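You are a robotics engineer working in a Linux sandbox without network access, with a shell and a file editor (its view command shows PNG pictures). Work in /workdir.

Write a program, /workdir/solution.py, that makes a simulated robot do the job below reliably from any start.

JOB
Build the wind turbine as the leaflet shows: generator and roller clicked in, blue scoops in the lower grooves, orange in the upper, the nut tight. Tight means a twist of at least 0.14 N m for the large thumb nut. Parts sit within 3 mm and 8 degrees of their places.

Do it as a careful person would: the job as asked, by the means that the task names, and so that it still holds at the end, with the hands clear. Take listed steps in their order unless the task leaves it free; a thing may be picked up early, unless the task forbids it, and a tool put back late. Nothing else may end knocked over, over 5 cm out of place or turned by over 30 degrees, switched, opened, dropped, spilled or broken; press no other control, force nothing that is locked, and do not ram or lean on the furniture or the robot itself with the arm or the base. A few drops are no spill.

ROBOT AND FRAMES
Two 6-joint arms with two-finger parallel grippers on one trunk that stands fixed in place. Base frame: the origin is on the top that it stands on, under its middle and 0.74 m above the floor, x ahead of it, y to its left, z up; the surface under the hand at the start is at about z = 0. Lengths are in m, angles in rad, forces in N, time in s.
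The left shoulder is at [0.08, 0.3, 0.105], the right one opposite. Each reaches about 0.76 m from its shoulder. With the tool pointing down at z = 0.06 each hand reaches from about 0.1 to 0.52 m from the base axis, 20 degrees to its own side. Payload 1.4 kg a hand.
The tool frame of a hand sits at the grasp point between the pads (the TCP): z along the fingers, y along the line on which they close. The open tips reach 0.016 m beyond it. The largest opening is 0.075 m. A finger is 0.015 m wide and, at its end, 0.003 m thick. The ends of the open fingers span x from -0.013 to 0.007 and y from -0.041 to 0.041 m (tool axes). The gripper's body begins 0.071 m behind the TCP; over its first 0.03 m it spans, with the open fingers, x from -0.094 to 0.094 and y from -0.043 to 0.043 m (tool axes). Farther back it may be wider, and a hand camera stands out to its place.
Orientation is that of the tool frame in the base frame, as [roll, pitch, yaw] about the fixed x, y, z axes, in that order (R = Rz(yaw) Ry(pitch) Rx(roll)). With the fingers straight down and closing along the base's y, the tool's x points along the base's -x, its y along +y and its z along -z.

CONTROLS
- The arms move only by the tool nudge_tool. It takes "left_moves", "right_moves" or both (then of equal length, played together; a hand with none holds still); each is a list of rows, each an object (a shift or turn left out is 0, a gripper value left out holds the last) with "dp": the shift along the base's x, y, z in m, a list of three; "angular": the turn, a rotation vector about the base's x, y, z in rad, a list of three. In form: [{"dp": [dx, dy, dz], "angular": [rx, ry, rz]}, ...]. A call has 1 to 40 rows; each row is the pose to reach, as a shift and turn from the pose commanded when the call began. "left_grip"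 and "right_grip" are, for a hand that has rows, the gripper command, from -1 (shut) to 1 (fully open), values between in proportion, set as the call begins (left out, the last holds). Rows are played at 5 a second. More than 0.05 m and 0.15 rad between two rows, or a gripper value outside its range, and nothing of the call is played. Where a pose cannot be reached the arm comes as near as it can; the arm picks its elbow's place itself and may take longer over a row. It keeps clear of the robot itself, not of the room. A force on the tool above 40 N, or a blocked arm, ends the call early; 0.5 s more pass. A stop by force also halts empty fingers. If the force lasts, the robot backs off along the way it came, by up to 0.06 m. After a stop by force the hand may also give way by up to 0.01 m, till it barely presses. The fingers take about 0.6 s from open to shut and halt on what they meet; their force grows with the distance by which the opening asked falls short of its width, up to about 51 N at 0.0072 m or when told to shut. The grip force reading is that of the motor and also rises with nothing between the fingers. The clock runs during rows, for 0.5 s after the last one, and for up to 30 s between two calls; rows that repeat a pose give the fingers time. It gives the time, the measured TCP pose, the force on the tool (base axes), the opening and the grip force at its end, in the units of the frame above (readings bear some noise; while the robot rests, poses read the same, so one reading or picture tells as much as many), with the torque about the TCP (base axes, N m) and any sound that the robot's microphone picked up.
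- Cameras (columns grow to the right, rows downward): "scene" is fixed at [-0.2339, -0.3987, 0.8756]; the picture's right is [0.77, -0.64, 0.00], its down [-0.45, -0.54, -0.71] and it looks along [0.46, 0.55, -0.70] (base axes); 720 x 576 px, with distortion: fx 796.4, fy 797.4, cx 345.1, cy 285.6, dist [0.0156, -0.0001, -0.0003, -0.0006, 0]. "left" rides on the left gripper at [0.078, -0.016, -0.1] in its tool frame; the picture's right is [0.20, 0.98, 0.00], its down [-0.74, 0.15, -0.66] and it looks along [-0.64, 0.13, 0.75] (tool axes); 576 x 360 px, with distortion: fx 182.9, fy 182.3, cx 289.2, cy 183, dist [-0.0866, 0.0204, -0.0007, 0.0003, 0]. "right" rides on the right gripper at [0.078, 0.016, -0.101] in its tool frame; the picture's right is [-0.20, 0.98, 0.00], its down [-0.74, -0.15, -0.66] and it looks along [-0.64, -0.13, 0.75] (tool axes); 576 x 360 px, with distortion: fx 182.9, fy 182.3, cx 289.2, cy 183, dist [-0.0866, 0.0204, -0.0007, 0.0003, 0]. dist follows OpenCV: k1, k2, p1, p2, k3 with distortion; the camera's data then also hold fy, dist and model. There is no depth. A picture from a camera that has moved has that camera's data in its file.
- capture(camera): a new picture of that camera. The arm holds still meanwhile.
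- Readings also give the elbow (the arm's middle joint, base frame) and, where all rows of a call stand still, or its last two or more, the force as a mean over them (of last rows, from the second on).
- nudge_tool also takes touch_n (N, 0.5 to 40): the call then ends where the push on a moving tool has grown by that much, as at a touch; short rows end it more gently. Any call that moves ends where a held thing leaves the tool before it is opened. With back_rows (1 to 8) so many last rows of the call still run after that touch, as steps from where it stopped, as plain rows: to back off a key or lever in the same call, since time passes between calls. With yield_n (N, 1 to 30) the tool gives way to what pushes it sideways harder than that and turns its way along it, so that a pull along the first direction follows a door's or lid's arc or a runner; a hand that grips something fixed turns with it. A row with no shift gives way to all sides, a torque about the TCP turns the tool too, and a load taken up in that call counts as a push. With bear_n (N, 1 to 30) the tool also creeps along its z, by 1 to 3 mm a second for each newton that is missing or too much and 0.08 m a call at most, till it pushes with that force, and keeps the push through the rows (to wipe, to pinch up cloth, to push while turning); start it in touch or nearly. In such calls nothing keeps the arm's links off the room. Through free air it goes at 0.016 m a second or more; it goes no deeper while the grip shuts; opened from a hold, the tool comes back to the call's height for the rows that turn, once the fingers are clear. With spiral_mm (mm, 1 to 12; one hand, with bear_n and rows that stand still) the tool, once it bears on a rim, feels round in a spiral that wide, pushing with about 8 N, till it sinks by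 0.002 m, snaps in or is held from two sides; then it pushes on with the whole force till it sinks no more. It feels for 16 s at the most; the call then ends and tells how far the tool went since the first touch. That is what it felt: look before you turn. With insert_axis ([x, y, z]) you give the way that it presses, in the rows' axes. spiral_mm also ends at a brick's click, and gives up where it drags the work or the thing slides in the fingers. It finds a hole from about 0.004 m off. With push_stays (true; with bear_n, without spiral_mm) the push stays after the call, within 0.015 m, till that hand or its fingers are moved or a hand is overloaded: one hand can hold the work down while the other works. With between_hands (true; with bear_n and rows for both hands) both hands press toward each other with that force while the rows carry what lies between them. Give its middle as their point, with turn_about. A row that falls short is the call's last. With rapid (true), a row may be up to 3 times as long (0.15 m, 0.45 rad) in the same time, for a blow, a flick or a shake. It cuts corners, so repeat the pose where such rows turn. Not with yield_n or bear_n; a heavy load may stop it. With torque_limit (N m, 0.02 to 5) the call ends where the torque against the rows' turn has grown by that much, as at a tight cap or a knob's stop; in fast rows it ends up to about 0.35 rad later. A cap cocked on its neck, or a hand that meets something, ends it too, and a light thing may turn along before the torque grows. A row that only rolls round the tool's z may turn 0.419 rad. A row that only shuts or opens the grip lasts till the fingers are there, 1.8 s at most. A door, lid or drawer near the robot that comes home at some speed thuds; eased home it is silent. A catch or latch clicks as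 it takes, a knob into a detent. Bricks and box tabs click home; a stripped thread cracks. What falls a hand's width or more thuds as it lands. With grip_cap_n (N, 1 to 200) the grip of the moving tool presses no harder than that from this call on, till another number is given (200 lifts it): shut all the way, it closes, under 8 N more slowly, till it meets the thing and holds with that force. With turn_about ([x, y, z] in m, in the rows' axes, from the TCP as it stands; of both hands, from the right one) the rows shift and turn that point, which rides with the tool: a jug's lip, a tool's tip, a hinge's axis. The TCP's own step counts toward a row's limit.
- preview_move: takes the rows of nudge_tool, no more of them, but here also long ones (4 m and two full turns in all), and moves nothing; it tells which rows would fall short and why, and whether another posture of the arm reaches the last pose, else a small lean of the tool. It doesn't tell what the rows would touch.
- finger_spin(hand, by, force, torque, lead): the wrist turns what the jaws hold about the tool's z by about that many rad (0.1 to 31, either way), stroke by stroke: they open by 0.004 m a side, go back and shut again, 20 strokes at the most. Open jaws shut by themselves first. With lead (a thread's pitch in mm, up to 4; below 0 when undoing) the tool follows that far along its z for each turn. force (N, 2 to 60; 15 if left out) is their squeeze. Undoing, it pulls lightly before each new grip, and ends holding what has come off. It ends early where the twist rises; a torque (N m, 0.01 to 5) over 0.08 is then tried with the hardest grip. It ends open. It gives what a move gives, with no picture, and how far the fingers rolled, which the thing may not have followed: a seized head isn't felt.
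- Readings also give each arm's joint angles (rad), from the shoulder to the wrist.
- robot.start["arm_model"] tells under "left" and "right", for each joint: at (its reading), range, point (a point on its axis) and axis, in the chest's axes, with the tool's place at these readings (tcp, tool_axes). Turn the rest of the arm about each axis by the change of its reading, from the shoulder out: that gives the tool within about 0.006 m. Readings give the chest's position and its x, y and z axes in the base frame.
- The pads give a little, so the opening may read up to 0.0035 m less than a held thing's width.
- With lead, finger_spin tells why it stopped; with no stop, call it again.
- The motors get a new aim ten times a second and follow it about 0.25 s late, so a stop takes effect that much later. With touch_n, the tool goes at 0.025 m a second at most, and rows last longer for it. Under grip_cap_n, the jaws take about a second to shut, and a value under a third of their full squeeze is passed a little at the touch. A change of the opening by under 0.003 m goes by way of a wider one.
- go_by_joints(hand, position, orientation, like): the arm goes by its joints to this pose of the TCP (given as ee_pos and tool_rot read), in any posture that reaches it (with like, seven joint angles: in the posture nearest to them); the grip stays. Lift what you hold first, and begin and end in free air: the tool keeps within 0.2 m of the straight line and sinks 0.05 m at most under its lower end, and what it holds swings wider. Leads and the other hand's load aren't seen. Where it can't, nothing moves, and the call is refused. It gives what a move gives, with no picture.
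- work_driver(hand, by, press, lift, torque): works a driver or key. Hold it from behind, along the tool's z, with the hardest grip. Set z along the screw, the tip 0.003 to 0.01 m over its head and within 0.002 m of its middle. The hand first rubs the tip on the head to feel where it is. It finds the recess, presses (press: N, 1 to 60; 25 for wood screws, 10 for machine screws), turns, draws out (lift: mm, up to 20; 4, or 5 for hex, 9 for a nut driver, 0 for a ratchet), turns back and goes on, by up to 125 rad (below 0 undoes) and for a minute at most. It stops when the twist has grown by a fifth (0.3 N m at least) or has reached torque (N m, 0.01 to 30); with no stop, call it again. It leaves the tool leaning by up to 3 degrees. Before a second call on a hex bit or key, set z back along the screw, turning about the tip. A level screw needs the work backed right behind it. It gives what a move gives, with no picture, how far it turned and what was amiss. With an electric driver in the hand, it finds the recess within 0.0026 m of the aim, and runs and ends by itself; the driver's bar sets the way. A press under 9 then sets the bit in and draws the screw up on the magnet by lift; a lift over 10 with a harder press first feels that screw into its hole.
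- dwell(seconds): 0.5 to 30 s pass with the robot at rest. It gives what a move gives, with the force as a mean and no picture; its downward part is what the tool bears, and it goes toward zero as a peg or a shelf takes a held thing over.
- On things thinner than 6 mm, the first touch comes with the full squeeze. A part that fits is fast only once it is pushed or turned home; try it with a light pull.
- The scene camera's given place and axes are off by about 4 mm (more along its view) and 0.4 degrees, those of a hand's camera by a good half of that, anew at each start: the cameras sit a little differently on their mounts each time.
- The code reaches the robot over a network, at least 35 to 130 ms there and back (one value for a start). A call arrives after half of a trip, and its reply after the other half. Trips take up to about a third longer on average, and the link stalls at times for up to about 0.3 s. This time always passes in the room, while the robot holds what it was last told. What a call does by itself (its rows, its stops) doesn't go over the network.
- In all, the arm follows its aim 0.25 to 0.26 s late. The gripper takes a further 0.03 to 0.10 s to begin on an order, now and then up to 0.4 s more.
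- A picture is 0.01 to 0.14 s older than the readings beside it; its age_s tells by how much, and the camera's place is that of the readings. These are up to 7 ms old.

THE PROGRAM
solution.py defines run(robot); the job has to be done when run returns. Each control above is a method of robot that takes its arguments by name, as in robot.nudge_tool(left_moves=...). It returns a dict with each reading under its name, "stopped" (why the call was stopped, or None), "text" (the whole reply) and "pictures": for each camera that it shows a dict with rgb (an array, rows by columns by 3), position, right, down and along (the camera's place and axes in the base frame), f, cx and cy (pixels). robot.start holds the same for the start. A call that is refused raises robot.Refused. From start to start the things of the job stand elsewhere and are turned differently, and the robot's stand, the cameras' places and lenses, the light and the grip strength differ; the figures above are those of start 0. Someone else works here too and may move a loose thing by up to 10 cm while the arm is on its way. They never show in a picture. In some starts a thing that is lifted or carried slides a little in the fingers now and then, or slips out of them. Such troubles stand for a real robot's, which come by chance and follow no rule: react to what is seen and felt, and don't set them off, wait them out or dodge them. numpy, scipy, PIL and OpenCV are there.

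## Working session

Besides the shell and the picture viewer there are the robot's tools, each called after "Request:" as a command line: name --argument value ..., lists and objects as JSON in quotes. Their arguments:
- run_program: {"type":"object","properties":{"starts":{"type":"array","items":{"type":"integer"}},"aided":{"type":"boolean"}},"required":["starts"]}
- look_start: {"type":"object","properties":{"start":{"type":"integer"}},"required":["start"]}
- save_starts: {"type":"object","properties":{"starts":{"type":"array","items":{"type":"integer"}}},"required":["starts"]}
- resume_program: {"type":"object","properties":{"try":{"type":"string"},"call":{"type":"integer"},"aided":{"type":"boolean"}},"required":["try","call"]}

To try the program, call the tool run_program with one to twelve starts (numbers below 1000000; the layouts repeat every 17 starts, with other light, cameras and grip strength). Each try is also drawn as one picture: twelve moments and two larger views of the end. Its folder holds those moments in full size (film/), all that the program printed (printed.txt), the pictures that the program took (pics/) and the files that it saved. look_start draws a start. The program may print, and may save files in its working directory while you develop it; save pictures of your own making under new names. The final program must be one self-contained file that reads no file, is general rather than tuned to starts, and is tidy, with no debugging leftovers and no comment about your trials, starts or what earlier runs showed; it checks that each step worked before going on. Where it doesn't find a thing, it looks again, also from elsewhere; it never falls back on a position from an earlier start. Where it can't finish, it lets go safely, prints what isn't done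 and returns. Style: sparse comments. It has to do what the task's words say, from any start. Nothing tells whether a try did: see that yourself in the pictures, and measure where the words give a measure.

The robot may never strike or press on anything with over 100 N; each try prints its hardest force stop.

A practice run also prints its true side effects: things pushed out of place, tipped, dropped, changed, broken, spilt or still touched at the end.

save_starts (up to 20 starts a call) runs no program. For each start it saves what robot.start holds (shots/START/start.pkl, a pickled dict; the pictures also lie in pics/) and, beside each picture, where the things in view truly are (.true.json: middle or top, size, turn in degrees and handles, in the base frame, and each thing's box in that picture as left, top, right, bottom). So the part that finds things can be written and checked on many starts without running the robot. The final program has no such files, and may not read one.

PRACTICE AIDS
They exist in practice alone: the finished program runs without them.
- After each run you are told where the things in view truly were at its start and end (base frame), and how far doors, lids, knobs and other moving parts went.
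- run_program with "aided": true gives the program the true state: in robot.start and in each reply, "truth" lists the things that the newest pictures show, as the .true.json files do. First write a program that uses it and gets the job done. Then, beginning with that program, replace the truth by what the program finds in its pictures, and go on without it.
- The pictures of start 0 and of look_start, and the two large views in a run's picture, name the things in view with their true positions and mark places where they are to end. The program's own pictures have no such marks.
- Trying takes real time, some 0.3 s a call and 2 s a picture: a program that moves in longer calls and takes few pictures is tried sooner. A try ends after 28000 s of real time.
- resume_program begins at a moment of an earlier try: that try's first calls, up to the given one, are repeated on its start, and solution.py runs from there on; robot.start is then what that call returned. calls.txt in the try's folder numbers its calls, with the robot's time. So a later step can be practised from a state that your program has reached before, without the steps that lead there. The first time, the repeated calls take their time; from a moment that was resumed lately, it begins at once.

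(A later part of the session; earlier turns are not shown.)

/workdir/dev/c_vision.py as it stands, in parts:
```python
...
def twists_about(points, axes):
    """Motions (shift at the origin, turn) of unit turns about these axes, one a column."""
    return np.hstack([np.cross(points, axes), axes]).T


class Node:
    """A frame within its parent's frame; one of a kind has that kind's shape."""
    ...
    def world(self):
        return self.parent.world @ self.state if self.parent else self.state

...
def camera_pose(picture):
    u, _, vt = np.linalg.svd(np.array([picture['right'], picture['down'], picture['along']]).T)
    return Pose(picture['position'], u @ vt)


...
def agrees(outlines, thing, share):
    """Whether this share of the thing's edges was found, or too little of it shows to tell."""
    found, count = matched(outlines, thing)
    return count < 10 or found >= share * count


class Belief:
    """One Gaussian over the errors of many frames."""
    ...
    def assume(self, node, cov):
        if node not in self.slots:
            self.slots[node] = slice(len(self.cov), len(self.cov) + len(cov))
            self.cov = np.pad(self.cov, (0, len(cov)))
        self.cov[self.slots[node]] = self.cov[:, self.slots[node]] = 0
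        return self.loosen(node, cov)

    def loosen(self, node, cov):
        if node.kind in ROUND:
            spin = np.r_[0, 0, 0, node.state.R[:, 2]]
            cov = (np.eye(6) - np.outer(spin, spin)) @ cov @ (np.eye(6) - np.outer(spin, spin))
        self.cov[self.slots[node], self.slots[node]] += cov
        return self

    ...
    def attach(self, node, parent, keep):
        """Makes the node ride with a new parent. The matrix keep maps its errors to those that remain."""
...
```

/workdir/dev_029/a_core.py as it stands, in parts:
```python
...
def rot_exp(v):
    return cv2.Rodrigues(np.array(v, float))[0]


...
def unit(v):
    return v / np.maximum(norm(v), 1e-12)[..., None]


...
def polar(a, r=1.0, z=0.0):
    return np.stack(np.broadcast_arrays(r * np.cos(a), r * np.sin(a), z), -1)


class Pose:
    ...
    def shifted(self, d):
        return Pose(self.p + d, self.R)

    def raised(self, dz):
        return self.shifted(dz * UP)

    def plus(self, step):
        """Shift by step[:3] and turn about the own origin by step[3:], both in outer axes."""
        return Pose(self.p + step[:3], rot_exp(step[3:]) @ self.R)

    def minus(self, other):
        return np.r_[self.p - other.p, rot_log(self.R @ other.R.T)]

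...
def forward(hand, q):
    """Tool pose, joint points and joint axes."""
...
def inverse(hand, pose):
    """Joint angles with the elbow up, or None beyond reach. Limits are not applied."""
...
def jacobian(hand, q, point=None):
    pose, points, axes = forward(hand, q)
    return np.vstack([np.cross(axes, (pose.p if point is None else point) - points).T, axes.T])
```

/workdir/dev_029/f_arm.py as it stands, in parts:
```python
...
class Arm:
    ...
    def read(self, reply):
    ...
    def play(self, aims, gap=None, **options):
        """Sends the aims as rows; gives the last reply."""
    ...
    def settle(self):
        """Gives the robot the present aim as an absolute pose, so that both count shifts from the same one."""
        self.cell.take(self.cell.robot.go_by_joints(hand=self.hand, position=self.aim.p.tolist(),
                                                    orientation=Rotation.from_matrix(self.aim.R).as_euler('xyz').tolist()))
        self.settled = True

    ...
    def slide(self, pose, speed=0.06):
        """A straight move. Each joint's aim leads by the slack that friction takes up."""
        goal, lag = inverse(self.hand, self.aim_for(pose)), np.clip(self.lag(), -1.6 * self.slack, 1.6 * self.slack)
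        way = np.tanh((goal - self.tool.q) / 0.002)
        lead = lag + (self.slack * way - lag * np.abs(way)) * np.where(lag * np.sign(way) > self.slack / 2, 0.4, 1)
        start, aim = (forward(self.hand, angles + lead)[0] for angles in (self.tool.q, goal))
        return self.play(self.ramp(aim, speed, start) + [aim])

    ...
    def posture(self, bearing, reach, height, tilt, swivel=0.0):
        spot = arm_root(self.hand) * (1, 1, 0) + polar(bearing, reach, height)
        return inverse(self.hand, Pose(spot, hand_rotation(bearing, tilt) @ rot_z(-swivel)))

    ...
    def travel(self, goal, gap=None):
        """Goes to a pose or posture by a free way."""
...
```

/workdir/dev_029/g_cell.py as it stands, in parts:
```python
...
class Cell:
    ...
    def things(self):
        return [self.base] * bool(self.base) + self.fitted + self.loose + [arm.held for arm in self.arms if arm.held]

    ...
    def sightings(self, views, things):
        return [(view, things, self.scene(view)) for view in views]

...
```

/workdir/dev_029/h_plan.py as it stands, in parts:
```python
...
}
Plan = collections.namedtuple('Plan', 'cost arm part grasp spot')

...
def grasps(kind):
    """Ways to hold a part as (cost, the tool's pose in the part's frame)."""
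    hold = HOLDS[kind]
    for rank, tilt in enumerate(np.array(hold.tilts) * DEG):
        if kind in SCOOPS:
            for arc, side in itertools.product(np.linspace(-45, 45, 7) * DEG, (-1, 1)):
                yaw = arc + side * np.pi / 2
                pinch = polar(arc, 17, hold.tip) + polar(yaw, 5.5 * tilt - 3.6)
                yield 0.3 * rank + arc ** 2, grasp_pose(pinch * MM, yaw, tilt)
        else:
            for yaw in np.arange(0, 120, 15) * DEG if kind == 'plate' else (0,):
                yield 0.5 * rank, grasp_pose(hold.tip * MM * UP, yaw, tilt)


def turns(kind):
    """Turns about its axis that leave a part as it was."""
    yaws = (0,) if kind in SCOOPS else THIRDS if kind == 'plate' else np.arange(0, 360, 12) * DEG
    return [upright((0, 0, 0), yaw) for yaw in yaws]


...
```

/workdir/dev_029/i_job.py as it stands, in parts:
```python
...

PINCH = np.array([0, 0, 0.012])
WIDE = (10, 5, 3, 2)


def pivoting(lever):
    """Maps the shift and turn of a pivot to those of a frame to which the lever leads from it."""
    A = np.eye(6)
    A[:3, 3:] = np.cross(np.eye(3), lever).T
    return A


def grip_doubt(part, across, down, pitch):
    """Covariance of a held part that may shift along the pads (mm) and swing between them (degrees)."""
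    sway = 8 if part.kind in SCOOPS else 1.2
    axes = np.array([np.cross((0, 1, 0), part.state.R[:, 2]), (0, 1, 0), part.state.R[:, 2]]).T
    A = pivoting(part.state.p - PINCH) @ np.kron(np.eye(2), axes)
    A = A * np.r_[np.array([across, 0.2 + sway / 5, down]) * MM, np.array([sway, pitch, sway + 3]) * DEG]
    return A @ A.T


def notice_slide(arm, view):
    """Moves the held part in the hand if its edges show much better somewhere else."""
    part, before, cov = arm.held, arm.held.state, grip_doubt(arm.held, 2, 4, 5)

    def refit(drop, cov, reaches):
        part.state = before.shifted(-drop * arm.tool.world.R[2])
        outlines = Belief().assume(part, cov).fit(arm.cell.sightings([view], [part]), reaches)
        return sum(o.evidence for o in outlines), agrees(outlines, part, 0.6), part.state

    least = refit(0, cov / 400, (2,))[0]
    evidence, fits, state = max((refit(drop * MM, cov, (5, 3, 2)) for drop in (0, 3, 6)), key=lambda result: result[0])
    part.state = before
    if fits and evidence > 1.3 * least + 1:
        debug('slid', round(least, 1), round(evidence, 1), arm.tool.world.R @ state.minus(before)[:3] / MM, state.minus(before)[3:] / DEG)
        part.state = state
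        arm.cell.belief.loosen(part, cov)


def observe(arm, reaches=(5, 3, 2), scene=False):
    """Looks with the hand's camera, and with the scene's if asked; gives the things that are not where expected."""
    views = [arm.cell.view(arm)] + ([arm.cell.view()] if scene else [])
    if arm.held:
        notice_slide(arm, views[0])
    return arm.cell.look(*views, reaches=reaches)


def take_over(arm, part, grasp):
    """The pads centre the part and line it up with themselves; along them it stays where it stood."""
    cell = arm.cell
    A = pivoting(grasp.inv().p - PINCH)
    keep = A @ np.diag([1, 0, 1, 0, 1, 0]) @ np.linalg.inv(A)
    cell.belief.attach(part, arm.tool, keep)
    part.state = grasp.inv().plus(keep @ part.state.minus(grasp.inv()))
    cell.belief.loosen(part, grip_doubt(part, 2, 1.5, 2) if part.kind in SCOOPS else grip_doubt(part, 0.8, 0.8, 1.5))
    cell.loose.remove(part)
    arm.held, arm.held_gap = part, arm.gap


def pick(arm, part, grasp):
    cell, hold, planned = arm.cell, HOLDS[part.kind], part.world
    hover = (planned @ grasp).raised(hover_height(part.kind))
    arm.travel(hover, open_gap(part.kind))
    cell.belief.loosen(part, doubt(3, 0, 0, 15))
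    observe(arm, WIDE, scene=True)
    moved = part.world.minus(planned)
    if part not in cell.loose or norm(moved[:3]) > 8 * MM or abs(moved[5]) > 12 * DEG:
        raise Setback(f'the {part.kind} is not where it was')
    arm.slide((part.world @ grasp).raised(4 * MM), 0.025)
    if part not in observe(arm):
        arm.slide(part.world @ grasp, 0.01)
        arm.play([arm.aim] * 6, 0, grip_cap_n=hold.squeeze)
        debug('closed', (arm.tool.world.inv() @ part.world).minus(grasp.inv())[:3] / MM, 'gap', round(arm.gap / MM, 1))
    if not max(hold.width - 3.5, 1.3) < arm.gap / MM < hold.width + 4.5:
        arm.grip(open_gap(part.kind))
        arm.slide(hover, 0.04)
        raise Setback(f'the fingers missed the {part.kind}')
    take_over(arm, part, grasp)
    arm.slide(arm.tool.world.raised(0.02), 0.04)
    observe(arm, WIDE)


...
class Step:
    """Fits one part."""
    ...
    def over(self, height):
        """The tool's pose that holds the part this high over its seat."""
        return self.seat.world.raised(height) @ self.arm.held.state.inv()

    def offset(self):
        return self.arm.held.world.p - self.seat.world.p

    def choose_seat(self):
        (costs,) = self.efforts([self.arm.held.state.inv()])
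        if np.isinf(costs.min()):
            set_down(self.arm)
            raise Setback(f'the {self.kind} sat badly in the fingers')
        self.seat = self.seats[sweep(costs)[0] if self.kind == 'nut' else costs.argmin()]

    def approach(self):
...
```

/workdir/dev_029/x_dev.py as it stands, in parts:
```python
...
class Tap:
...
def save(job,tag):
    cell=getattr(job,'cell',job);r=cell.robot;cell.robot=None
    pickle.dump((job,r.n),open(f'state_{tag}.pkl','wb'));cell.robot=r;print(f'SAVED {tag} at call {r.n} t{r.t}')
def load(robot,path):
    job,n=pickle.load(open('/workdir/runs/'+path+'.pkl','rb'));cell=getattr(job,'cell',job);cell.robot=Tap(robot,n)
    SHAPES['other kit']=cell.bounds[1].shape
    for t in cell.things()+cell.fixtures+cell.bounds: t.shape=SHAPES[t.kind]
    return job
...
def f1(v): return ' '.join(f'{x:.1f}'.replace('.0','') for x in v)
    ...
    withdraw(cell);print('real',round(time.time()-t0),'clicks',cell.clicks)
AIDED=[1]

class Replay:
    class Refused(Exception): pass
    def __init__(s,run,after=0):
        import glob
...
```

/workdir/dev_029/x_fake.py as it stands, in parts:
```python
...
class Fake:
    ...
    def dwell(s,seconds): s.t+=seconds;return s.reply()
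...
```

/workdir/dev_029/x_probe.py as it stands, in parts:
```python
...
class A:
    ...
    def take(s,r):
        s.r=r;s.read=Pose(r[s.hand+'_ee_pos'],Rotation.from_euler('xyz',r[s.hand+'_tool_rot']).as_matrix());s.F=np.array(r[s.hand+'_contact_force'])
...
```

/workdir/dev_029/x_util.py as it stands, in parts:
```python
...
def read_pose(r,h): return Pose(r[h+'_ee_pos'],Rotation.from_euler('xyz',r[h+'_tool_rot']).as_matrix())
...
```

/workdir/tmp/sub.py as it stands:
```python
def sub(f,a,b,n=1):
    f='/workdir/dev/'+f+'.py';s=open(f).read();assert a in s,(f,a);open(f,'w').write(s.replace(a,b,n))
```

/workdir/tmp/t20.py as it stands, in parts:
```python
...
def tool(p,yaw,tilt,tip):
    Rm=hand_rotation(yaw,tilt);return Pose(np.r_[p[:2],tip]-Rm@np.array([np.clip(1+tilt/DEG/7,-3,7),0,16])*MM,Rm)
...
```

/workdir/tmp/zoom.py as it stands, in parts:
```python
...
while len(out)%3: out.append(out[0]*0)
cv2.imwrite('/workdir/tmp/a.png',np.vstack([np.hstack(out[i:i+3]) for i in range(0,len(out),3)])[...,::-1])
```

```bash
cd /workdir && cat > tmp/p2.py <<'E'
from sub import sub
import re
s=open('/workdir/dev/i_job.py').read()
a=s.index('PINCH = ');b=s.index('def observe(')
s=s[:a]+'''WIDE = (10, 5, 3, 2)


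def grip_motions(part):
    """How a held part can move, one a column: along the pads, across them, up; sway, pitch, and spin about its axis."""
    axes = np.array([np.cross((0, 1, 0), part.state.R[:, 2]), (0, 1, 0), part.state.R[:, 2]])
    pivots = np.outer((1, 1, 0), PINCH - part.state.p)
    return np.hstack([np.vstack([axes.T, 0 * axes]) * MM, twists_about(pivots, axes) * DEG])


def grip_doubt(part, *deviations):
    """Covariance of a held part from the standard deviations of those motions in mm and degrees."""
    A = grip_motions(part) * deviations
    return A @ A.T


def notice_slide(arm, view):
    """Moves the held part in the hand if its edges show much better somewhere else."""
    part, before, belief = arm.held, arm.held.state, arm.cell.belief
    wide = grip_doubt(part, 2, 0.3, 4, 1, 5, 4)

    def refit(drop, cov):
        part.state = before.shifted(-drop * arm.tool.world.R[2])
        outlines = Belief().assume(part, cov).fit(arm.cell.sightings([view], [part]), (5, 3, 2))
        return sum(o.evidence for o in outlines), agrees(outlines, part, 0.6), part.state

    least = refit(0, belief.cov[belief.slots[part], belief.slots[part]] + wide / 100)[0]
    evidence, fits, state = max((refit(drop * MM, wide) for drop in (0, 3, 6)), key=lambda result: result[0])
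    part.state = before
    if fits and evidence > 1.3 * least + 1:
        debug('slid', round(least, 1), round(evidence, 1), np.linalg.solve(grip_motions(part), state.minus(before)))
        part.state = state
        belief.loosen(part, wide)


'''+s[b:]
a=s.index('def take_over(');b=s.index('def pick(')
s=s[:a]+'''def take_over(arm, part, grasp):
    """The pads centre the part and line it up with themselves; along them it stays where it stood."""
    cell, motions = arm.cell, grip_motions(Node(grasp.inv()))
    keep = motions @ np.diag([0.5 if part.kind in SCOOPS else 1, 0, 1, 0, 1, 1]) @ np.linalg.inv(motions)
    cell.belief.attach(part, arm.tool, keep)
    part.state = seated(part.kind, grasp).inv().plus(keep @ part.state.minus(grasp.inv()))
    deviations = (1.2, 0.5, 1.3, 1.5, 1.3, 5) if part.kind in SCOOPS else (0.8, 0.4, 0.7, 1, 1, 3)
    cell.belief.loosen(part, grip_doubt(part, *deviations))
    cell.loose.remove(part)
    arm.held, arm.held_gap = part, arm.gap


'''+s[b:]
open('/workdir/dev/i_job.py','w').write(s)
sub('h_plan','''def turns(kind):''','''def seated(kind, grasp):
    """The grasp once the pads have shut: they tip a scoop's curved wall a little outward."""
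    pinch = grasp(PINCH)
    tip = np.cross(unit(pinch * (1, 1, 0)), UP) * (2 * DEG if kind in SCOOPS else 0)
    return Pose(pinch + OLD * (kind in SCOOPS) * unit(pinch * (1, 1, 0)), rot_exp(tip)) @ Pose(-pinch) @ grasp


def turns(kind):''')
sub('h_plan','''Plan = coll''','''PINCH = np.array([0, 0, 0.012])
OLD = -0.0017
Plan = coll''')
E
PYTHONPATH=tmp python3 tmp/p2.py;  python3 tmp/ep.py '029*/hold_' | awk '{bad=0; for(i=7;i<=NF;i++){ if(($i ~ /^\*/)|| (i>8 && $i ~ /^-?[0-9]+$/ && ($i>2||$i<-2))) bad=1}; if(bad||/mean/) print}'
```

```text
029 4 0372 beari t 45 | *-1 -1 -1 -11 | -1 0 -1 9 | -1 -1 0 12 | *-1 0 1 -2 | -1 0 1 3
029 2 0260 blue t 7 16 | -1 0 0 1 0 | 0 -1 1 1 0 | -1 0 0 0 0 | 0 0 0 1 0 | 0 1 0 3 0
029 4 0507 blue t 52 -56 | *2 -1 0 -1 0 | 2 0 1 0 -1
029 2 0027 gener t 0 | 1 1 0 0 | 1 0 0 0 | 1 1 -1 0 | 1 0 -2 5 | 1 0 -1 7
029 2 0430 nut t 25 | 0 -1 0 0 | -1 0 1 0 | 0 -1 0 0 | 0 0 0 -4
029 4 0450 plate t 42 | 1 0 0 0 | 0 -1 -1 1 | 0 0 0 1 | 1 -1 -1 -2 | 1 0 0 3
029 4 0415 wheel t 45 | 0 1 0 0 | 0 0 0 0 | 1 0 0 0 | 1 0 -1 4 | *1 0 0 1
mean [ 0.16 -0.11 -0.05  0.46  0.08] rms [0.69 0.39 0.53 1.57 0.47] max [ 2.    0.93  1.81 11.97  1.6 ]
```

```bash
cd /workdir && cat > tmp/p3.py <<'E'
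from sub import sub
sub('h_plan',"Pose(pinch + OLD * (kind in SCOOPS) * unit(pinch * (1, 1, 0)), rot_exp(tip))","Pose(pinch, rot_exp(tip))")
sub('h_plan',"OLD = -0.0017\n","")
sub('h_plan',"polar(arc, 17, hold.tip)","polar(arc, 15.4, hold.tip)")
sub('x_dev',"AIDED=[1]","""AIDED=[1]
def load_hold(robot,path):
    cell,n,arm,part,grasp=pickle.load(open('/workdir/runs/'+path+'.pkl','rb'));cell.robot=Tap(robot,n);SHAPES['other kit']=cell.bounds[1].shape
    for t in cell.things()+cell.fixtures+cell.bounds+[x for a in cell.arms for x in a.fingers+[a.palm]]: t.shape=SHAPES[t.kind]
    take_over(arm,part,grasp);return cell""")
E
PYTHONPATH=tmp python3 tmp/p3.py; cat > solution.py <<'E'
import sys
sys.path.insert(0,'/workdir/dev')
from x_dev import *
def run(robot):
    cell=load_hold(robot,'029_start2/hold_0027_generator');s=Step(cell,'generator');arm=s.arm
    arm.slide(arm.tool.world.raised(0.02),0.04);observe(arm,WIDE);s.choose_seat();s.approach()
    for top,n,st,sh in((14,8,1,(0,0,0)),(5,10,.8,(0,.003,0)),(5,10,.8,(.003,0,0))):
        arm.slide(arm.tool.world.raised(.006),.02);out=[]
        for h in s.depth+(top-np.arange(n)*st)*MM:
            arm.slide(s.over(h).shifted(sh),.01);out.append(f'{(h-s.depth)/MM:.1f}: '+f1((s.offset()-sh-h*UP)/MM)+f' F{arm.force[2]}')
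        print(' | '.join(out))
E
```

```text
(no output)
```

Request:
resume_program --try "029_start2" --call 27 --aided true

```text
start 2: the program ran to its end; ended at 105 s after 37 calls; force stops 0; side effects: turbine generator is still touched; picture: runs/030_start2/film.png
truly, at the start (base frame, m): ball bearing middle [0.453, 0.048, 0.004], turned -138.0 degrees; drive wheel middle [0.301, 0.447, 0.007], turned 47.0 degrees; rotor plate middle [0.43, 0.562, 0.028], turned 43.0 degrees; blue scoop middle [0.215, 0.33, 0.026], turned -89.0 degrees; blue scoop middle [0.299, 0.136, 0.026], turned -77.0 degrees; blue scoop middle [0.243, 0.107, 0.026], turned 19.0 degrees; rotor plate middle [0.447, 0.313, 0.028], turned 71.0 degrees; orange scoop middle [0.186, 0.186, 0.026], turned -130.0 degrees; orange scoop middle [0.356, 0.008, 0.026], turned 7.0 degrees; orange scoop middle [0.225, -0.073, 0.026], turned -73.0 degrees; rotor disc middle [0.148, 0.512, 0.007], turned -154.0 degrees; generator middle [0.386, 0.423, 0.018], turned 70.0 degrees; drive roller middle [0.235, 0.19, 0.006], turned -129.0 degrees; large thumb nut middle [0.392, 0.088, 0.008], turned -149.0 degrees; axle keeper middle [0.395, -0.22, 0.005], turned -90.0 degrees; buggy chassis middle [0.455, -0.41, 0.028], turned -90.0 degrees
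truly, at the end (base frame, m): ball bearing middle [0.453, 0.048, 0.004], turned -138.0 degrees; drive wheel middle [0.301, 0.447, 0.007], turned 47.0 degrees; rotor plate middle [0.43, 0.562, 0.028], turned 43.0 degrees; blue scoop middle [0.215, 0.33, 0.026], turned -89.0 degrees; blue scoop middle [0.299, 0.136, 0.026], turned -77.0 degrees; blue scoop middle [0.243, 0.107, 0.026], turned 19.0 degrees; rotor plate middle [0.447, 0.313, 0.028], turned 71.0 degrees; orange scoop middle [0.186, 0.186, 0.026], turned -130.0 degrees; orange scoop middle [0.356, 0.008, 0.026], turned 7.0 degrees; orange scoop middle [0.225, -0.073, 0.026], turned -73.0 degrees; rotor disc middle [0.148, 0.512, 0.007], turned -154.0 degrees; generator middle [0.347, 0.24, 0.039], turned 22.0 degrees; drive roller middle [0.235, 0.19, 0.006], turned -129.0 degrees; large thumb nut middle [0.392, 0.088, 0.008], turned -149.0 degrees; turbine leaflet middle [0.639, 0.215, 0.133], turned -88.0 degrees; bumper middle [0.395, -0.105, 0.007], turned -90.0 degrees
14.0: 1.4 -0.2 0.6 F-1.4 | 13.0: -1.4 0.2 -1.5 F2.7 | 12.0: 0.1 -0.5 -1 F-1.0 | 11.0: -0.1 0.1 -0.5 F-2.0 | 10.0: -0.4 0.1 -0.8 F1.2 | 9.0: -0.2 0.2 -0.8 F2.0 | 8.0: 0.1 -0.2 -0.8 F-1.6 | 7.0: -1.2 1.2 -1.2 F0.0
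5.0: -1.2 0.4 -2.2 F2.3 | 4.2: -0.2 0.1 -0.4 F-2.1 | 3.4: -1.1 0.2 -0.6 F1.5 | 2.6: -0.4 0 -0.8 F0.3 | 1.8: -0.5 0.8 -0.5 F-0.8 | 1.0: 1.3 -0.1 -0.2 F-0.2 | 0.2: 0.3 -0.1 0.4 F10.1 | -0.6: 0.7 -0.5 1.1 F4.9 | -1.4: 0.6 -0.3 1 F14.5 | -2.2: 0.6 -0.3 1.6 F12.4
5.0: -0.1 -0.3 0.2 F-1.4 | 4.2: -0.3 0.3 0.4 F0.2 | 3.4: 1.3 -1.1 -0.2 F0.7 | 2.6: -0.5 -0.4 -1.5 F-0.6 | 1.8: 0.3 0.7 0.5 F-3.0 | 1.0: 0.2 -0.3 -0.5 F1.9 | 0.2: 0.4 -0.7 0.3 F1.5 | -0.6: 0.1 -0.2 1.1 F5.2 | -1.4: 0.1 -0.2 1 F10.0 | -2.2: -0.1 0.2 1.9 F13.1
```

```bash
cd /workdir && cat > tmp/t42.py <<'E'
import sys;sys.path.insert(0,'/workdir/dev')
from x_dev import *
cell,n,arm,part,grasp=pickle.load(open('/workdir/runs/029_start2/hold_0027_generator.pkl','rb'))
rp=Replay(sys.argv[1]);aim=arm.aim;q=arm.tool.q;a=inverse('left',aim)
F=lambda v:' '.join(f'{x:5.1f}' for x in v*1e3)
for n,name,k,r in rp.log:
    if name!='nudge_tool': continue
    m=k['left_moves'][-1];aim=aim.plus(np.r_[m['dp'],m['angular']]);a2=inverse('left',aim);q2=inverse('left',read_pose(r,'left'))
    if int(sys.argv[2])<=n<=int(sys.argv[3]): print(n,len(k['left_moves']),'da',F(a2-a),'| dq',F(q2-q),'| lag',F(a2-q2))
    a,q=a2,q2
E
python3 tmp/t42.py 030_start2 33 52
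```

```text
33 3 da   9.1  13.3  21.2 -30.7  -3.0 -11.1 | dq   8.6  16.5  20.0 -23.6  -1.7 -10.6 | lag   0.1  -2.0   5.9  -9.6  -4.4  -4.4
34 3 da   0.1  -8.5 -28.4  40.3  -0.1  -0.1 | dq  -3.7  -4.1 -20.4  23.6  -0.3  -0.3 | lag   3.9  -6.3  -2.1   7.2  -4.1  -4.2
35 3 da   0.4  -9.3  -4.2   7.2   7.1  17.3 | dq   3.4 -11.4  -3.7   3.7   0.0   7.6 | lag   0.8  -4.2  -2.7  10.7   2.9   5.5
36 3 da  -3.0   9.4  12.8  -5.4   3.6  -8.3 | dq  -2.4   5.5   7.9  -0.3   1.6   0.3 | lag   0.2  -0.3   2.3   5.6   5.0  -3.2
37 2 da  -0.6  -5.7  -0.9 -17.5   2.3  -5.0 | dq  -2.2  -3.0   4.7 -12.4   1.1  -1.8 | lag   1.9  -2.9  -3.2   0.5   6.2  -6.4
38 2 da   1.3   6.8  -2.6   8.9   0.9  -0.9 | dq   3.9   3.1  -1.7   2.4   1.1  -1.9 | lag  -0.7   0.8  -4.2   7.0   6.0  -5.4
39 2 da  -1.2  -1.7  11.0 -17.5   0.7   2.8 | dq  -4.2   1.8   3.4  -3.8   2.5   1.2 | lag   2.3  -2.7   3.3  -6.6   4.2  -3.9
40 2 da   1.4  -1.7   2.7  -4.0 -13.4  -1.0 | dq   1.4  -3.5   7.9  -9.7  -3.5   0.6 | lag   2.3  -0.9  -1.9  -0.9  -5.6  -5.4
41 2 da   0.7   8.1  -6.3   9.3  -3.4  -1.0 | dq   1.5   7.3  -4.6   2.5  -3.8  -2.5 | lag   1.5  -0.1  -3.6   5.8  -5.2  -3.9
42 2 da  -0.2  -7.2  13.3 -17.1  10.8   5.7 | dq   4.1  -6.8  14.1  -9.8   1.4  -0.1 | lag  -2.8  -0.5  -4.5  -1.5   4.2   1.9
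43 3 da   0.2  -9.9 -17.6  32.3  -0.2  -0.3 | dq  -0.3  -4.9 -16.5  23.3   0.6   2.2 | lag  -2.4  -5.4  -5.6   7.5   3.5  -0.6
44 5 da  10.4  17.8  26.9 -39.5   4.3 -17.2 | dq   5.7   7.3  25.8 -33.9   2.8  -7.7 | lag   2.4   5.0  -4.4   1.9   5.0 -10.2
45 2 da  -2.4   1.2  -8.1  10.5  -0.3  -2.1 | dq  -2.1   3.1  -7.8   6.6   0.5  -1.9 | lag   2.1   3.2  -4.7   5.8   4.2 -10.4
46 2 da   0.1  -4.2  10.8 -15.4  -5.1  -0.4 | dq  -0.6  -0.1   4.6  -4.0  -1.9   0.7 | lag   2.8  -0.9   1.4  -5.6   0.9 -11.4
47 2 da   0.3   0.0  -0.4  -4.7  -3.7  -0.5 | dq  -0.8  -2.8   6.3  -9.8   0.2  -0.2 | lag   3.9   1.9  -5.4  -0.5  -3.0 -11.7
48 2 da   0.4   6.1  -4.3  10.1  -3.0  -0.4 | dq   4.0   3.7  -2.1   3.3  -2.8  -6.0 | lag   0.4   4.3  -7.5   6.4  -3.1  -6.1
49 2 da  -3.5   0.8   0.4 -14.8  -0.3  19.7 | dq  -3.2   2.2  -1.3  -7.2   0.3   4.2 | lag   0.0   2.9  -5.8  -1.3  -3.8   9.4
50 2 da  -0.5  -2.5  14.3   3.3  -0.6   2.6 | dq   0.5  -7.1   9.2  -6.0  -1.0   3.5 | lag  -1.1   7.4  -0.8   8.0  -3.3   8.4
51 2 da  -1.0   6.1  -7.9   3.4   4.4  -7.0 | dq  -2.2   5.0  -5.6   5.4   1.4  -0.9 | lag   0.1   8.5  -3.1   6.1  -0.2   2.3
52 3 da   1.9   1.0  12.6 -15.8   2.9  -2.1 | dq   1.0  -0.6   4.2  -6.1   1.3  -1.0 | lag   1.0  10.1   5.3  -3.6   1.3   1.2
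```

```bash
cd /workdir && cat > solution.py <<'E'
import sys
sys.path.insert(0,'/workdir/dev')
from x_dev import *
def run(robot):
    cell=load_hold(robot,'029_start2/hold_0027_generator');s=Step(cell,'generator');arm=s.arm
    arm.slide(arm.tool.world.raised(0.05),0.04);out=open('o.txt','w')
    F=lambda v:' '.join(f'{x:5.1f}' for x in v*1e3)
    def show(t): print(t,'lag',F(arm.lag()),'| xyz',F(arm.reading.p-arm.aim.p),'F',arm.force,'t',cell.robot.t,file=out)
    show('s')
    for i in range(3): cell.take(cell.robot.dwell(seconds=.5));show('dwell')
    for i in range(5): arm.play([arm.aim]);show('same')
    for i in range(5): arm.play([arm.aim.raised(-.0001)]);show('0.1 ')
    for i in range(7): arm.play([arm.aim.raised(-.001)]);show('1   ')
    for i in range(4): arm.settle();show('joint')
    for i in range(7): arm.aim=arm.aim.raised(-.001);arm.settle();show('j 1 ')
    for i in range(4): arm.play([arm.aim.raised(-.001)],touch_n=10);show('touch')
    out.close()
E
```

```text
(no output)
```

Request:
resume_program --try "029_start2" --call 27

```text
start 2: the program ran to its end; ended at 92 s after 36 calls; force stops 0; side effects: turbine generator is still touched; picture: runs/031_start2/film.png
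truly, at the start (base frame, m): ball bearing middle [0.453, 0.048, 0.004], turned -138.0 degrees; drive wheel middle [0.301, 0.447, 0.007], turned 47.0 degrees; rotor plate middle [0.43, 0.562, 0.028], turned 43.0 degrees; blue scoop middle [0.215, 0.33, 0.026], turned -89.0 degrees; blue scoop middle [0.299, 0.136, 0.026], turned -77.0 degrees; blue scoop middle [0.243, 0.107, 0.026], turned 19.0 degrees; rotor plate middle [0.447, 0.313, 0.028], turned 71.0 degrees; orange scoop middle [0.186, 0.186, 0.026], turned -130.0 degrees; orange scoop middle [0.356, 0.008, 0.026], turned 7.0 degrees; orange scoop middle [0.225, -0.073, 0.026], turned -73.0 degrees; rotor disc middle [0.148, 0.512, 0.007], turned -154.0 degrees; generator middle [0.386, 0.423, 0.018], turned 70.0 degrees; drive roller middle [0.235, 0.19, 0.006], turned -129.0 degrees; large thumb nut middle [0.392, 0.088, 0.008], turned -149.0 degrees; axle keeper middle [0.395, -0.22, 0.005], turned -90.0 degrees; buggy chassis middle [0.455, -0.41, 0.028], turned -90.0 degrees
truly, at the end (base frame, m): ball bearing middle [0.453, 0.048, 0.004], turned -138.0 degrees; drive wheel middle [0.301, 0.447, 0.007], turned 47.0 degrees; rotor plate middle [0.43, 0.562, 0.028], turned 43.0 degrees; blue scoop middle [0.299, 0.136, 0.026], turned -77.0 degrees; blue scoop middle [0.243, 0.107, 0.026], turned 19.0 degrees; rotor plate middle [0.447, 0.313, 0.028], turned 71.0 degrees; orange scoop middle [0.186, 0.186, 0.026], turned -130.0 degrees; orange scoop middle [0.356, 0.008, 0.026], turned 7.0 degrees; orange scoop middle [0.225, -0.073, 0.026], turned -73.0 degrees; rotor disc middle [0.148, 0.512, 0.007], turned -154.0 degrees; generator middle [0.386, 0.421, 0.054], turned 70.0 degrees; drive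 roller middle [0.235, 0.19, 0.006], turned -129.0 degrees; large thumb nut middle [0.392, 0.088, 0.008], turned -149.0 degrees; turbine leaflet middle [0.639, 0.215, 0.133], turned -88.0 degrees; buggy chassis middle [0.455, -0.41, 0.028], turned -90.0 degrees; wheel axle middle [0.285, -0.21, 0.022], turned -90.0 degrees
```

```bash
cd /workdir && cat runs/031*/o.txt
```

```text
s lag   0.3   0.6  -5.8   9.2  -6.2   6.2 | xyz   0.3   1.4  -1.4 F [-1.8 -0.4 -2.9] t 64.6
dwell lag  -0.3  -1.8  -0.1   4.0  -6.3   4.8 | xyz   0.4   1.6  -0.8 F [-2.6 -0.7 -4. ] t 65.6
dwell lag  -0.2  -0.2  -1.8   6.1  -6.2   4.7 | xyz   0.5   1.6  -0.7 F [-3.6 -0.5 -2.7] t 66.7
dwell lag  -0.2  -0.6  -1.3   5.9  -6.2   4.6 | xyz   0.6   1.6  -0.7 F [-2.1  0.1 -2.8] t 67.7
same lag  -0.2  -0.5  -0.9   5.5  -6.2   4.6 | xyz   0.6   1.6  -0.6 F [-2.4 -0.1 -3.1] t 68.5
same lag  -0.1  -0.9  -0.4   5.3  -6.2   4.6 | xyz   0.7   1.6  -0.6 F [-2.5 -0.2 -1.9] t 69.2
same lag  -0.1  -0.9  -0.0   4.9  -6.2   4.6 | xyz   0.7   1.6  -0.5 F [-1.9  0.  -2.1] t 70.0
same lag  -0.1  -0.9  -0.0   4.9  -6.2   4.6 | xyz   0.7   1.6  -0.5 F [-2.4  0.1 -1.8] t 70.7
same lag   0.0  -1.3   0.5   4.8  -6.2   4.5 | xyz   0.8   1.6  -0.5 F [-0.9 -0.3 -1.5] t 71.5
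0.1  lag   0.0  -1.2   1.2   4.0  -6.2   4.5 | xyz   0.8   1.6  -0.3 F [-0.7 -0.3 -1.5] t 72.2
0.1  lag  -1.4  -0.3  -2.8   5.1  -6.3   3.9 | xyz  -0.1   1.8  -0.9 F [6.  1.7 0.8] t 73.0
0.1  lag  -1.4  -0.3  -2.5   4.8  -6.3   3.9 | xyz  -0.1   1.8  -0.8 F [4.6 2.2 0.1] t 73.7
0.1  lag  -0.7  -0.3  -1.9   4.2  -4.3   5.2 | xyz   0.1   1.3  -0.7 F [-4.5 -1.5 -2.6] t 74.5
0.1  lag  -2.8  -0.6  -1.6   4.1  -4.3   5.2 | xyz  -0.1   2.0  -0.7 F [ 1.3  0.8 -0.2] t 75.3
1    lag  -2.8  -0.2   1.8   0.3  -4.3   5.2 | xyz  -0.1   2.0   0.3 F [ 1.   0.5 -0.4] t 76.1
1    lag  -3.9  -0.7  -0.4  -0.9  -4.4   5.4 | xyz  -1.1   2.1  -0.3 F [2.9 0.6 2.4] t 76.8
1    lag  -3.7  -0.4   1.1  -2.7  -4.4   5.2 | xyz  -1.1   2.0   0.2 F [2.5 0.  0.7] t 77.6
1    lag  -2.5   0.1  -0.5  -1.7  -4.4   6.0 | xyz  -1.1   1.6   0.0 F [1.3 0.7 2.5] t 78.3
1    lag  -0.7   1.2  -6.0   0.8  -4.5   5.2 | xyz  -1.7   0.7  -0.9 F [2.9 1.1 1.8] t 79.1
1    lag  -0.7   2.4  -8.5   2.1  -4.5   5.2 | xyz  -2.0   0.6  -1.1 F [3.4 2.5 1.5] t 79.8
1    lag  -1.9   2.6  -7.5  -0.2  -4.6   5.4 | xyz  -2.4   0.9  -0.7 F [2.8 2.  1.3] t 80.6
joint lag  -1.9   2.2  -4.0   1.8  -5.4   5.3 | xyz  -1.1   1.5  -0.2 F [-5.6 -1.7 -3.1] t 81.4
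joint lag  -1.8   1.8  -3.4   1.6  -5.4   5.3 | xyz  -1.0   1.5  -0.2 F [-5.7 -2.3 -2.2] t 82.1
joint lag  -1.8   1.8  -3.1   1.3  -5.4   5.3 | xyz  -1.0   1.5  -0.1 F [-4.2 -0.6 -2.2] t 82.9
joint lag  -1.7   1.4  -2.5   1.1  -5.4   5.2 | xyz  -0.9   1.5  -0.1 F [-3.9 -1.8 -1.4] t 83.6
j 1  lag  -1.8   1.3   0.8  -2.2  -5.4   5.3 | xyz  -0.8   1.6   0.7 F [-1.5  1.4  0.9] t 84.4
j 1  lag  -1.3   2.8   1.1  -3.9  -5.4   4.8 | xyz  -1.0   1.3   1.3 F [1.2 0.1 2. ] t 85.1
j 1  lag  -2.3   3.1   1.8  -2.9  -5.3   5.8 | xyz  -0.7   1.8   1.5 F [0.2 0.1 2.2] t 85.9
j 1  lag  -2.2   2.3   6.2  -6.5  -5.3   5.7 | xyz  -0.4   1.9   2.3 F [-1.  -0.4  2. ] t 86.6
j 1  lag  -1.2   3.3   1.8  -3.1  -5.3   4.7 | xyz  -0.6   1.4   1.6 F [-0.4 -0.7  2. ] t 87.5
j 1  lag  -1.4   2.3   5.7  -6.0  -5.3   4.9 | xyz  -0.3   1.6   2.2 F [-0.4  0.6  3. ] t 88.2
j 1  lag  -1.3   1.9   4.4  -6.3  -5.4   4.8 | xyz  -0.7   1.4   1.8 F [0.5 0.2 1.9] t 89.0
touch lag  -1.5   3.7   4.4  -6.2  -5.3   4.9 | xyz  -0.6   1.5   2.4 F [-0.3  0.1  1.8] t 89.7
touch lag  -1.1   3.3   2.0  -5.2  -5.4   4.5 | xyz  -1.0   1.2   1.7 F [ 0.5 -0.4  1. ] t 90.5
touch lag  -1.3   3.9  -2.2  -1.7  -5.4   4.8 | xyz  -1.3   1.2   0.9 F [-0.5  0.   2.3] t 91.2
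touch lag  -0.4   1.0   2.3  -5.3  -4.4   5.9 | xyz  -0.9   0.9   1.0 F [-6.8 -1.5 -1.4] t 92.2
```

```bash
cd /workdir && cat > tmp/t43.py <<'E'
import sys;sys.path.insert(0,'/workdir/dev')
from x_dev import *
rp=Replay(sys.argv[1]);aim=read_pose(rp.start,'left');A=[]
for n,name,k,r in rp.log:
    if name=='go_by_joints' and k['hand']=='left': aim=Pose(k['position'],Rotation.from_euler('xyz',k['orientation']).as_matrix())
    elif name=='nudge_tool' and 'left_moves' in k:
        m=k['left_moves'][-1];aim=aim.plus(np.r_[m['dp'],m['angular']])
        if r['stopped']: aim=read_pose(r,'left')
    else: continue
    q=inverse('left',read_pose(r,'left'));tau=jacobian('left',q).T@np.r_[r['left_contact_force'],r['left_wrist_torque']]
    A.append(np.r_[n,(inverse('left',aim)-q)*1e3,-tau,q*1e3])
A=np.array(A);im=np.full((900,1300,3),255,np.uint8)
for j in range(6):
    y0=75+150*j;cv2.line(im,(0,y0),(1300,y0),(200,200,200));dq=np.r_[0,np.diff(A[:,13+j])];s=np.abs(A[:,7+j]);s=np.percentile(s,80)
    for a,d in zip(A,dq):
        c=(0,0,255) if d>8 else (255,0,0) if d<-8 else (160,160,160)
        cv2.circle(im,(int(a[0]/A[-1,0]*1000),int(y0-a[1+j]*5)),2,c,-1);cv2.circle(im,(int(1150+a[7+j]/s*70),int(y0-a[1+j]*5)),2,c,-1)
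    cv2.putText(im,f'q{j+1} {s:.2f}',(1010,y0-50),0,.5,0)
cv2.imwrite('/workdir/tmp/a.png',im)
E
python3 tmp/t43.py 029_start2
```

```text
(no output)
```

View /workdir/tmp/a.png

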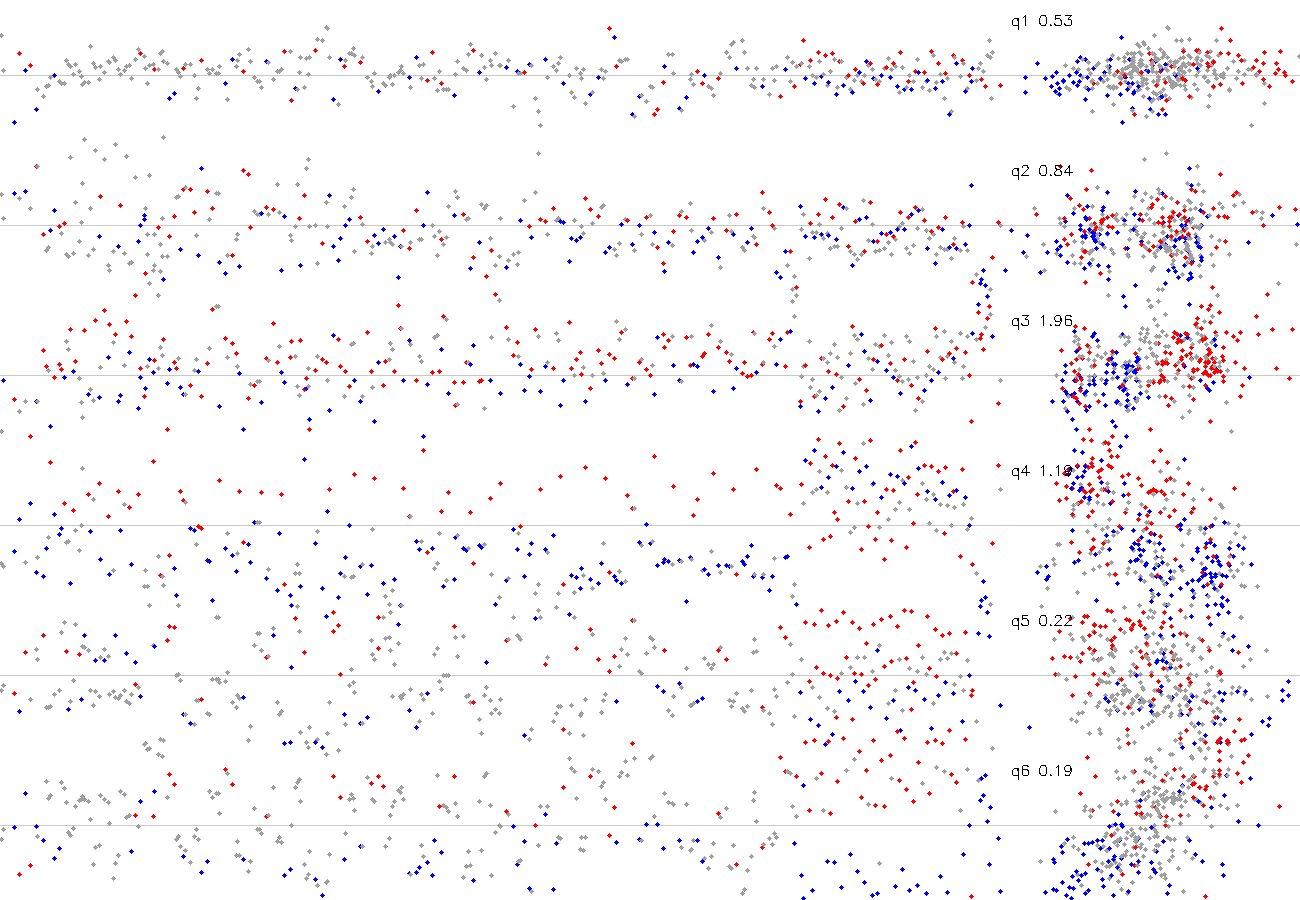

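```bash
cd /workdir && cat > solution.py <<'E'
import sys
sys.path.insert(0,'/workdir/dev')
from x_dev import *
def run(robot):
    cell=load_hold(robot,'029_start2/hold_0027_generator');s=Step(cell,'generator');arm=s.arm
    arm.slide(arm.tool.world.raised(0.06),0.04);out=open('o.txt','w');arm.settle()
    q=inverse('left',arm.aim);A=arm.aim;B=forward('left',q+np.array([.02,.02,.025,-.04,.035,.035]))[0]
    def J(p): arm.aim=p;arm.settle()
    def N(n,hold=0,**k): return lambda p: arm.play([arm.aim.plus(p.minus(arm.aim)*(i+1)/n) for i in range(n)]+[p]*hold,**k)
    for name,a,b in(('joint',J,J),('n1',N(1),N(1)),('n5',N(5,1),N(5,1)),('j+n1',J,N(1)),('j+n5',J,N(5,1)),('j+touch',J,N(1,touch_n=20))):
        D=[];E=[]
        for i in range(10): b(B);D.append((arm.reading.p-B.p)*1e3);a(A);E.append((arm.reading.p-A.p)*1e3)
        D=np.array(D);E=np.array(E);print(name,'B mean',D.mean(0),'sd',D.std(0),'A mean',E.mean(0),'sd',E.std(0),'lag',arm.lag()*1e3,'\n   y',D[:,1],E[:,1],file=out)
    out.close()
E
```

```text
(no output)
```

Request:
resume_program --try "029_start2" --call 27

```text
start 2: the program ran to its end; ended at 193 s after 122 calls; force stops 0; side effects: turbine generator is still touched; picture: runs/032_start2/film.png
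truly, at the start (base frame, m): ball bearing middle [0.453, 0.048, 0.004], turned -138.0 degrees; drive wheel middle [0.301, 0.447, 0.007], turned 47.0 degrees; rotor plate middle [0.43, 0.562, 0.028], turned 43.0 degrees; blue scoop middle [0.215, 0.33, 0.026], turned -89.0 degrees; blue scoop middle [0.299, 0.136, 0.026], turned -77.0 degrees; blue scoop middle [0.243, 0.107, 0.026], turned 19.0 degrees; rotor plate middle [0.447, 0.313, 0.028], turned 71.0 degrees; orange scoop middle [0.186, 0.186, 0.026], turned -130.0 degrees; orange scoop middle [0.356, 0.008, 0.026], turned 7.0 degrees; orange scoop middle [0.225, -0.073, 0.026], turned -73.0 degrees; rotor disc middle [0.148, 0.512, 0.007], turned -154.0 degrees; generator middle [0.386, 0.423, 0.018], turned 70.0 degrees; drive roller middle [0.235, 0.19, 0.006], turned -129.0 degrees; large thumb nut middle [0.392, 0.088, 0.008], turned -149.0 degrees; axle keeper middle [0.395, -0.22, 0.005], turned -90.0 degrees; buggy chassis middle [0.455, -0.41, 0.028], turned -90.0 degrees
truly, at the end (base frame, m): ball bearing middle [0.453, 0.048, 0.004], turned -138.0 degrees; drive wheel middle [0.301, 0.447, 0.007], turned 47.0 degrees; rotor plate middle [0.43, 0.562, 0.028], turned 43.0 degrees; blue scoop middle [0.299, 0.136, 0.026], turned -77.0 degrees; blue scoop middle [0.243, 0.107, 0.026], turned 19.0 degrees; rotor plate middle [0.447, 0.313, 0.028], turned 71.0 degrees; orange scoop middle [0.186, 0.186, 0.026], turned -130.0 degrees; orange scoop middle [0.356, 0.008, 0.026], turned 7.0 degrees; orange scoop middle [0.225, -0.073, 0.026], turned -73.0 degrees; rotor disc middle [0.148, 0.512, 0.007], turned -154.0 degrees; generator middle [0.387, 0.423, 0.077], turned 72.0 degrees; drive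 roller middle [0.235, 0.19, 0.006], turned -129.0 degrees; large thumb nut middle [0.392, 0.088, 0.008], turned -149.0 degrees; turbine leaflet middle [0.639, 0.215, 0.133], turned -88.0 degrees; buggy chassis middle [0.455, -0.41, 0.028], turned -90.0 degrees; roof panel middle [0.485, -0.588, 0.014], turned -90.0 degrees
```

```bash
cd /workdir && cat runs/032*/o.txt
```

```text
joint B mean [-0.76 -2.02  2.03] sd [0.31 0.22 0.29] A mean [ 0.96  2.34 -3.1 ] sd [0.18 0.23 0.24] lag [ -1.09  -3.83  -7.8   14.63 -10.53 -11.39] 
   y [-2.24 -1.84 -1.94 -2.24 -2.04 -1.54 -2.04 -1.94 -2.34 -2.04] [2.32 2.12 2.82 2.22 2.42 2.12 2.52 2.32 2.52 2.02]
n1 B mean [-1.22 -2.28  1.32] sd [0.88 0.84 0.85] A mean [ 0.29  2.31 -4.2 ] sd [0.46 0.83 0.64] lag [ -3.15   0.14 -17.46  21.32 -10.5  -11.33] 
   y [-2.34 -3.64 -2.44 -1.84 -2.84 -1.24 -1.04 -3.54 -2.24 -1.64] [2.62 1.22 1.22 1.92 2.42 3.52 3.02 1.32 3.42 2.42]
n5 B mean [ 0.02 -1.62  1.66] sd [0.96 0.44 0.78] A mean [ 0.54  1.54 -2.33] sd [0.63 0.6  0.54] lag [-3.69 -6.08 -1.37  2.38 -6.7  -8.79] 
   y [-2.34 -1.94 -1.24 -1.54 -1.94 -2.04 -1.84 -1.04 -1.14 -1.14] [1.72 1.62 2.62 0.82 1.12 0.42 1.82 2.02 1.32 1.92]
j+n1 B mean [-0.87 -1.93  2.  ] sd [0.71 0.94 0.77] A mean [ 1.14  2.16 -3.1 ] sd [0.27 0.17 0.24] lag [  0.41  -8.98   1.85   8.18 -13.6  -12.89] 
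   y [-2.74 -1.94 -1.34 -2.74 -0.14 -3.04 -2.54 -2.54 -1.74 -0.54] [2.32 2.32 2.12 2.12 2.22 1.82 2.02 2.02 2.42 2.22]
j+n5 B mean [-0.06 -1.67  1.14] sd [0.63 0.56 0.61] A mean [ 1.15  2.3  -3.07] sd [0.38 0.26 0.18] lag [ -0.89  -5.22  -5.36  13.6  -11.53 -11.59] 
   y [-1.94 -1.64 -0.84 -0.74 -1.84 -1.74 -1.14 -2.34 -2.04 -2.44] [2.42 1.92 2.12 2.22 2.82 2.52 2.52 2.22 2.02 2.22]
j+touch B mean [-0.48 -1.28  2.02] sd [0.66 0.82 0.69] A mean [ 1.27  2.25 -3.07] sd [0.32 0.21 0.16] lag [ -0.6   -5.32  -5.38  12.71 -12.59 -13.88] 
   y [-0.74 -1.34 -2.44 -0.34 -2.04  0.16 -1.74 -2.04 -0.54 -1.74] [2.42 2.42 2.32 1.92 2.12 2.12 2.52 2.52 2.02 2.12]
```

```bash
cd /workdir && cat > solution.py <<'E'
import sys
sys.path.insert(0,'/workdir/dev')
from x_dev import *
def run(robot):
    cell=load_hold(robot,'029_start2/hold_0027_generator');s=Step(cell,'generator');arm=s.arm
    arm.slide(arm.tool.world.raised(0.06),0.04);rng=np.random.default_rng(0);D=[]
    for post in (None,arm.posture(.7,.3,.21,.7)):
        if post is not None: arm.travel(post)
        arm.settle();q0=inverse('left',arm.aim);v=np.zeros(6);x=np.zeros(6)
        for i in range(70):
            v=.7*v+rng.normal(size=6)*np.array([1.5,2,2.5,4,4,4])*1e-3-.08*x;x+=v
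            arm.aim=forward('left',q0+x)[0];arm.settle();D.append(np.r_[x,arm.tool.q-q0,arm.force])
    np.save('D.npy',D)
E
```

```text
(no output)
```

Request:
resume_program --try "029_start2" --call 27

```text
start 2: the program ran to its end; ended at 175 s after 144 calls; force stops 0; side effects: turbine generator is still touched; picture: runs/033_start2/film.png
truly, at the start (base frame, m): ball bearing middle [0.453, 0.048, 0.004], turned -138.0 degrees; drive wheel middle [0.301, 0.447, 0.007], turned 47.0 degrees; rotor plate middle [0.43, 0.562, 0.028], turned 43.0 degrees; blue scoop middle [0.215, 0.33, 0.026], turned -89.0 degrees; blue scoop middle [0.299, 0.136, 0.026], turned -77.0 degrees; blue scoop middle [0.243, 0.107, 0.026], turned 19.0 degrees; rotor plate middle [0.447, 0.313, 0.028], turned 71.0 degrees; orange scoop middle [0.186, 0.186, 0.026], turned -130.0 degrees; orange scoop middle [0.356, 0.008, 0.026], turned 7.0 degrees; orange scoop middle [0.225, -0.073, 0.026], turned -73.0 degrees; rotor disc middle [0.148, 0.512, 0.007], turned -154.0 degrees; generator middle [0.386, 0.423, 0.018], turned 70.0 degrees; drive roller middle [0.235, 0.19, 0.006], turned -129.0 degrees; large thumb nut middle [0.392, 0.088, 0.008], turned -149.0 degrees; axle keeper middle [0.395, -0.22, 0.005], turned -90.0 degrees; buggy chassis middle [0.455, -0.41, 0.028], turned -90.0 degrees
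truly, at the end (base frame, m): ball bearing middle [0.453, 0.048, 0.004], turned -138.0 degrees; drive wheel middle [0.301, 0.447, 0.007], turned 47.0 degrees; rotor plate middle [0.43, 0.562, 0.028], turned 43.0 degrees; blue scoop middle [0.299, 0.136, 0.026], turned -77.0 degrees; blue scoop middle [0.243, 0.107, 0.026], turned 19.0 degrees; rotor plate middle [0.447, 0.313, 0.028], turned 71.0 degrees; orange scoop middle [0.186, 0.186, 0.026], turned -130.0 degrees; orange scoop middle [0.356, 0.008, 0.026], turned 7.0 degrees; orange scoop middle [0.225, -0.073, 0.026], turned -73.0 degrees; rotor disc middle [0.148, 0.512, 0.007], turned -154.0 degrees; generator middle [0.293, 0.49, 0.205], turned 99.0 degrees; drive roller middle [0.235, 0.19, 0.006], turned -129.0 degrees; large thumb nut middle [0.392, 0.088, 0.008], turned -149.0 degrees; buggy chassis middle [0.455, -0.41, 0.028], turned -90.0 degrees; roof panel middle [0.485, -0.588, 0.014], turned -90.0 degrees; wheel axle middle [0.285, -0.21, 0.022], turned -90.0 degrees
```

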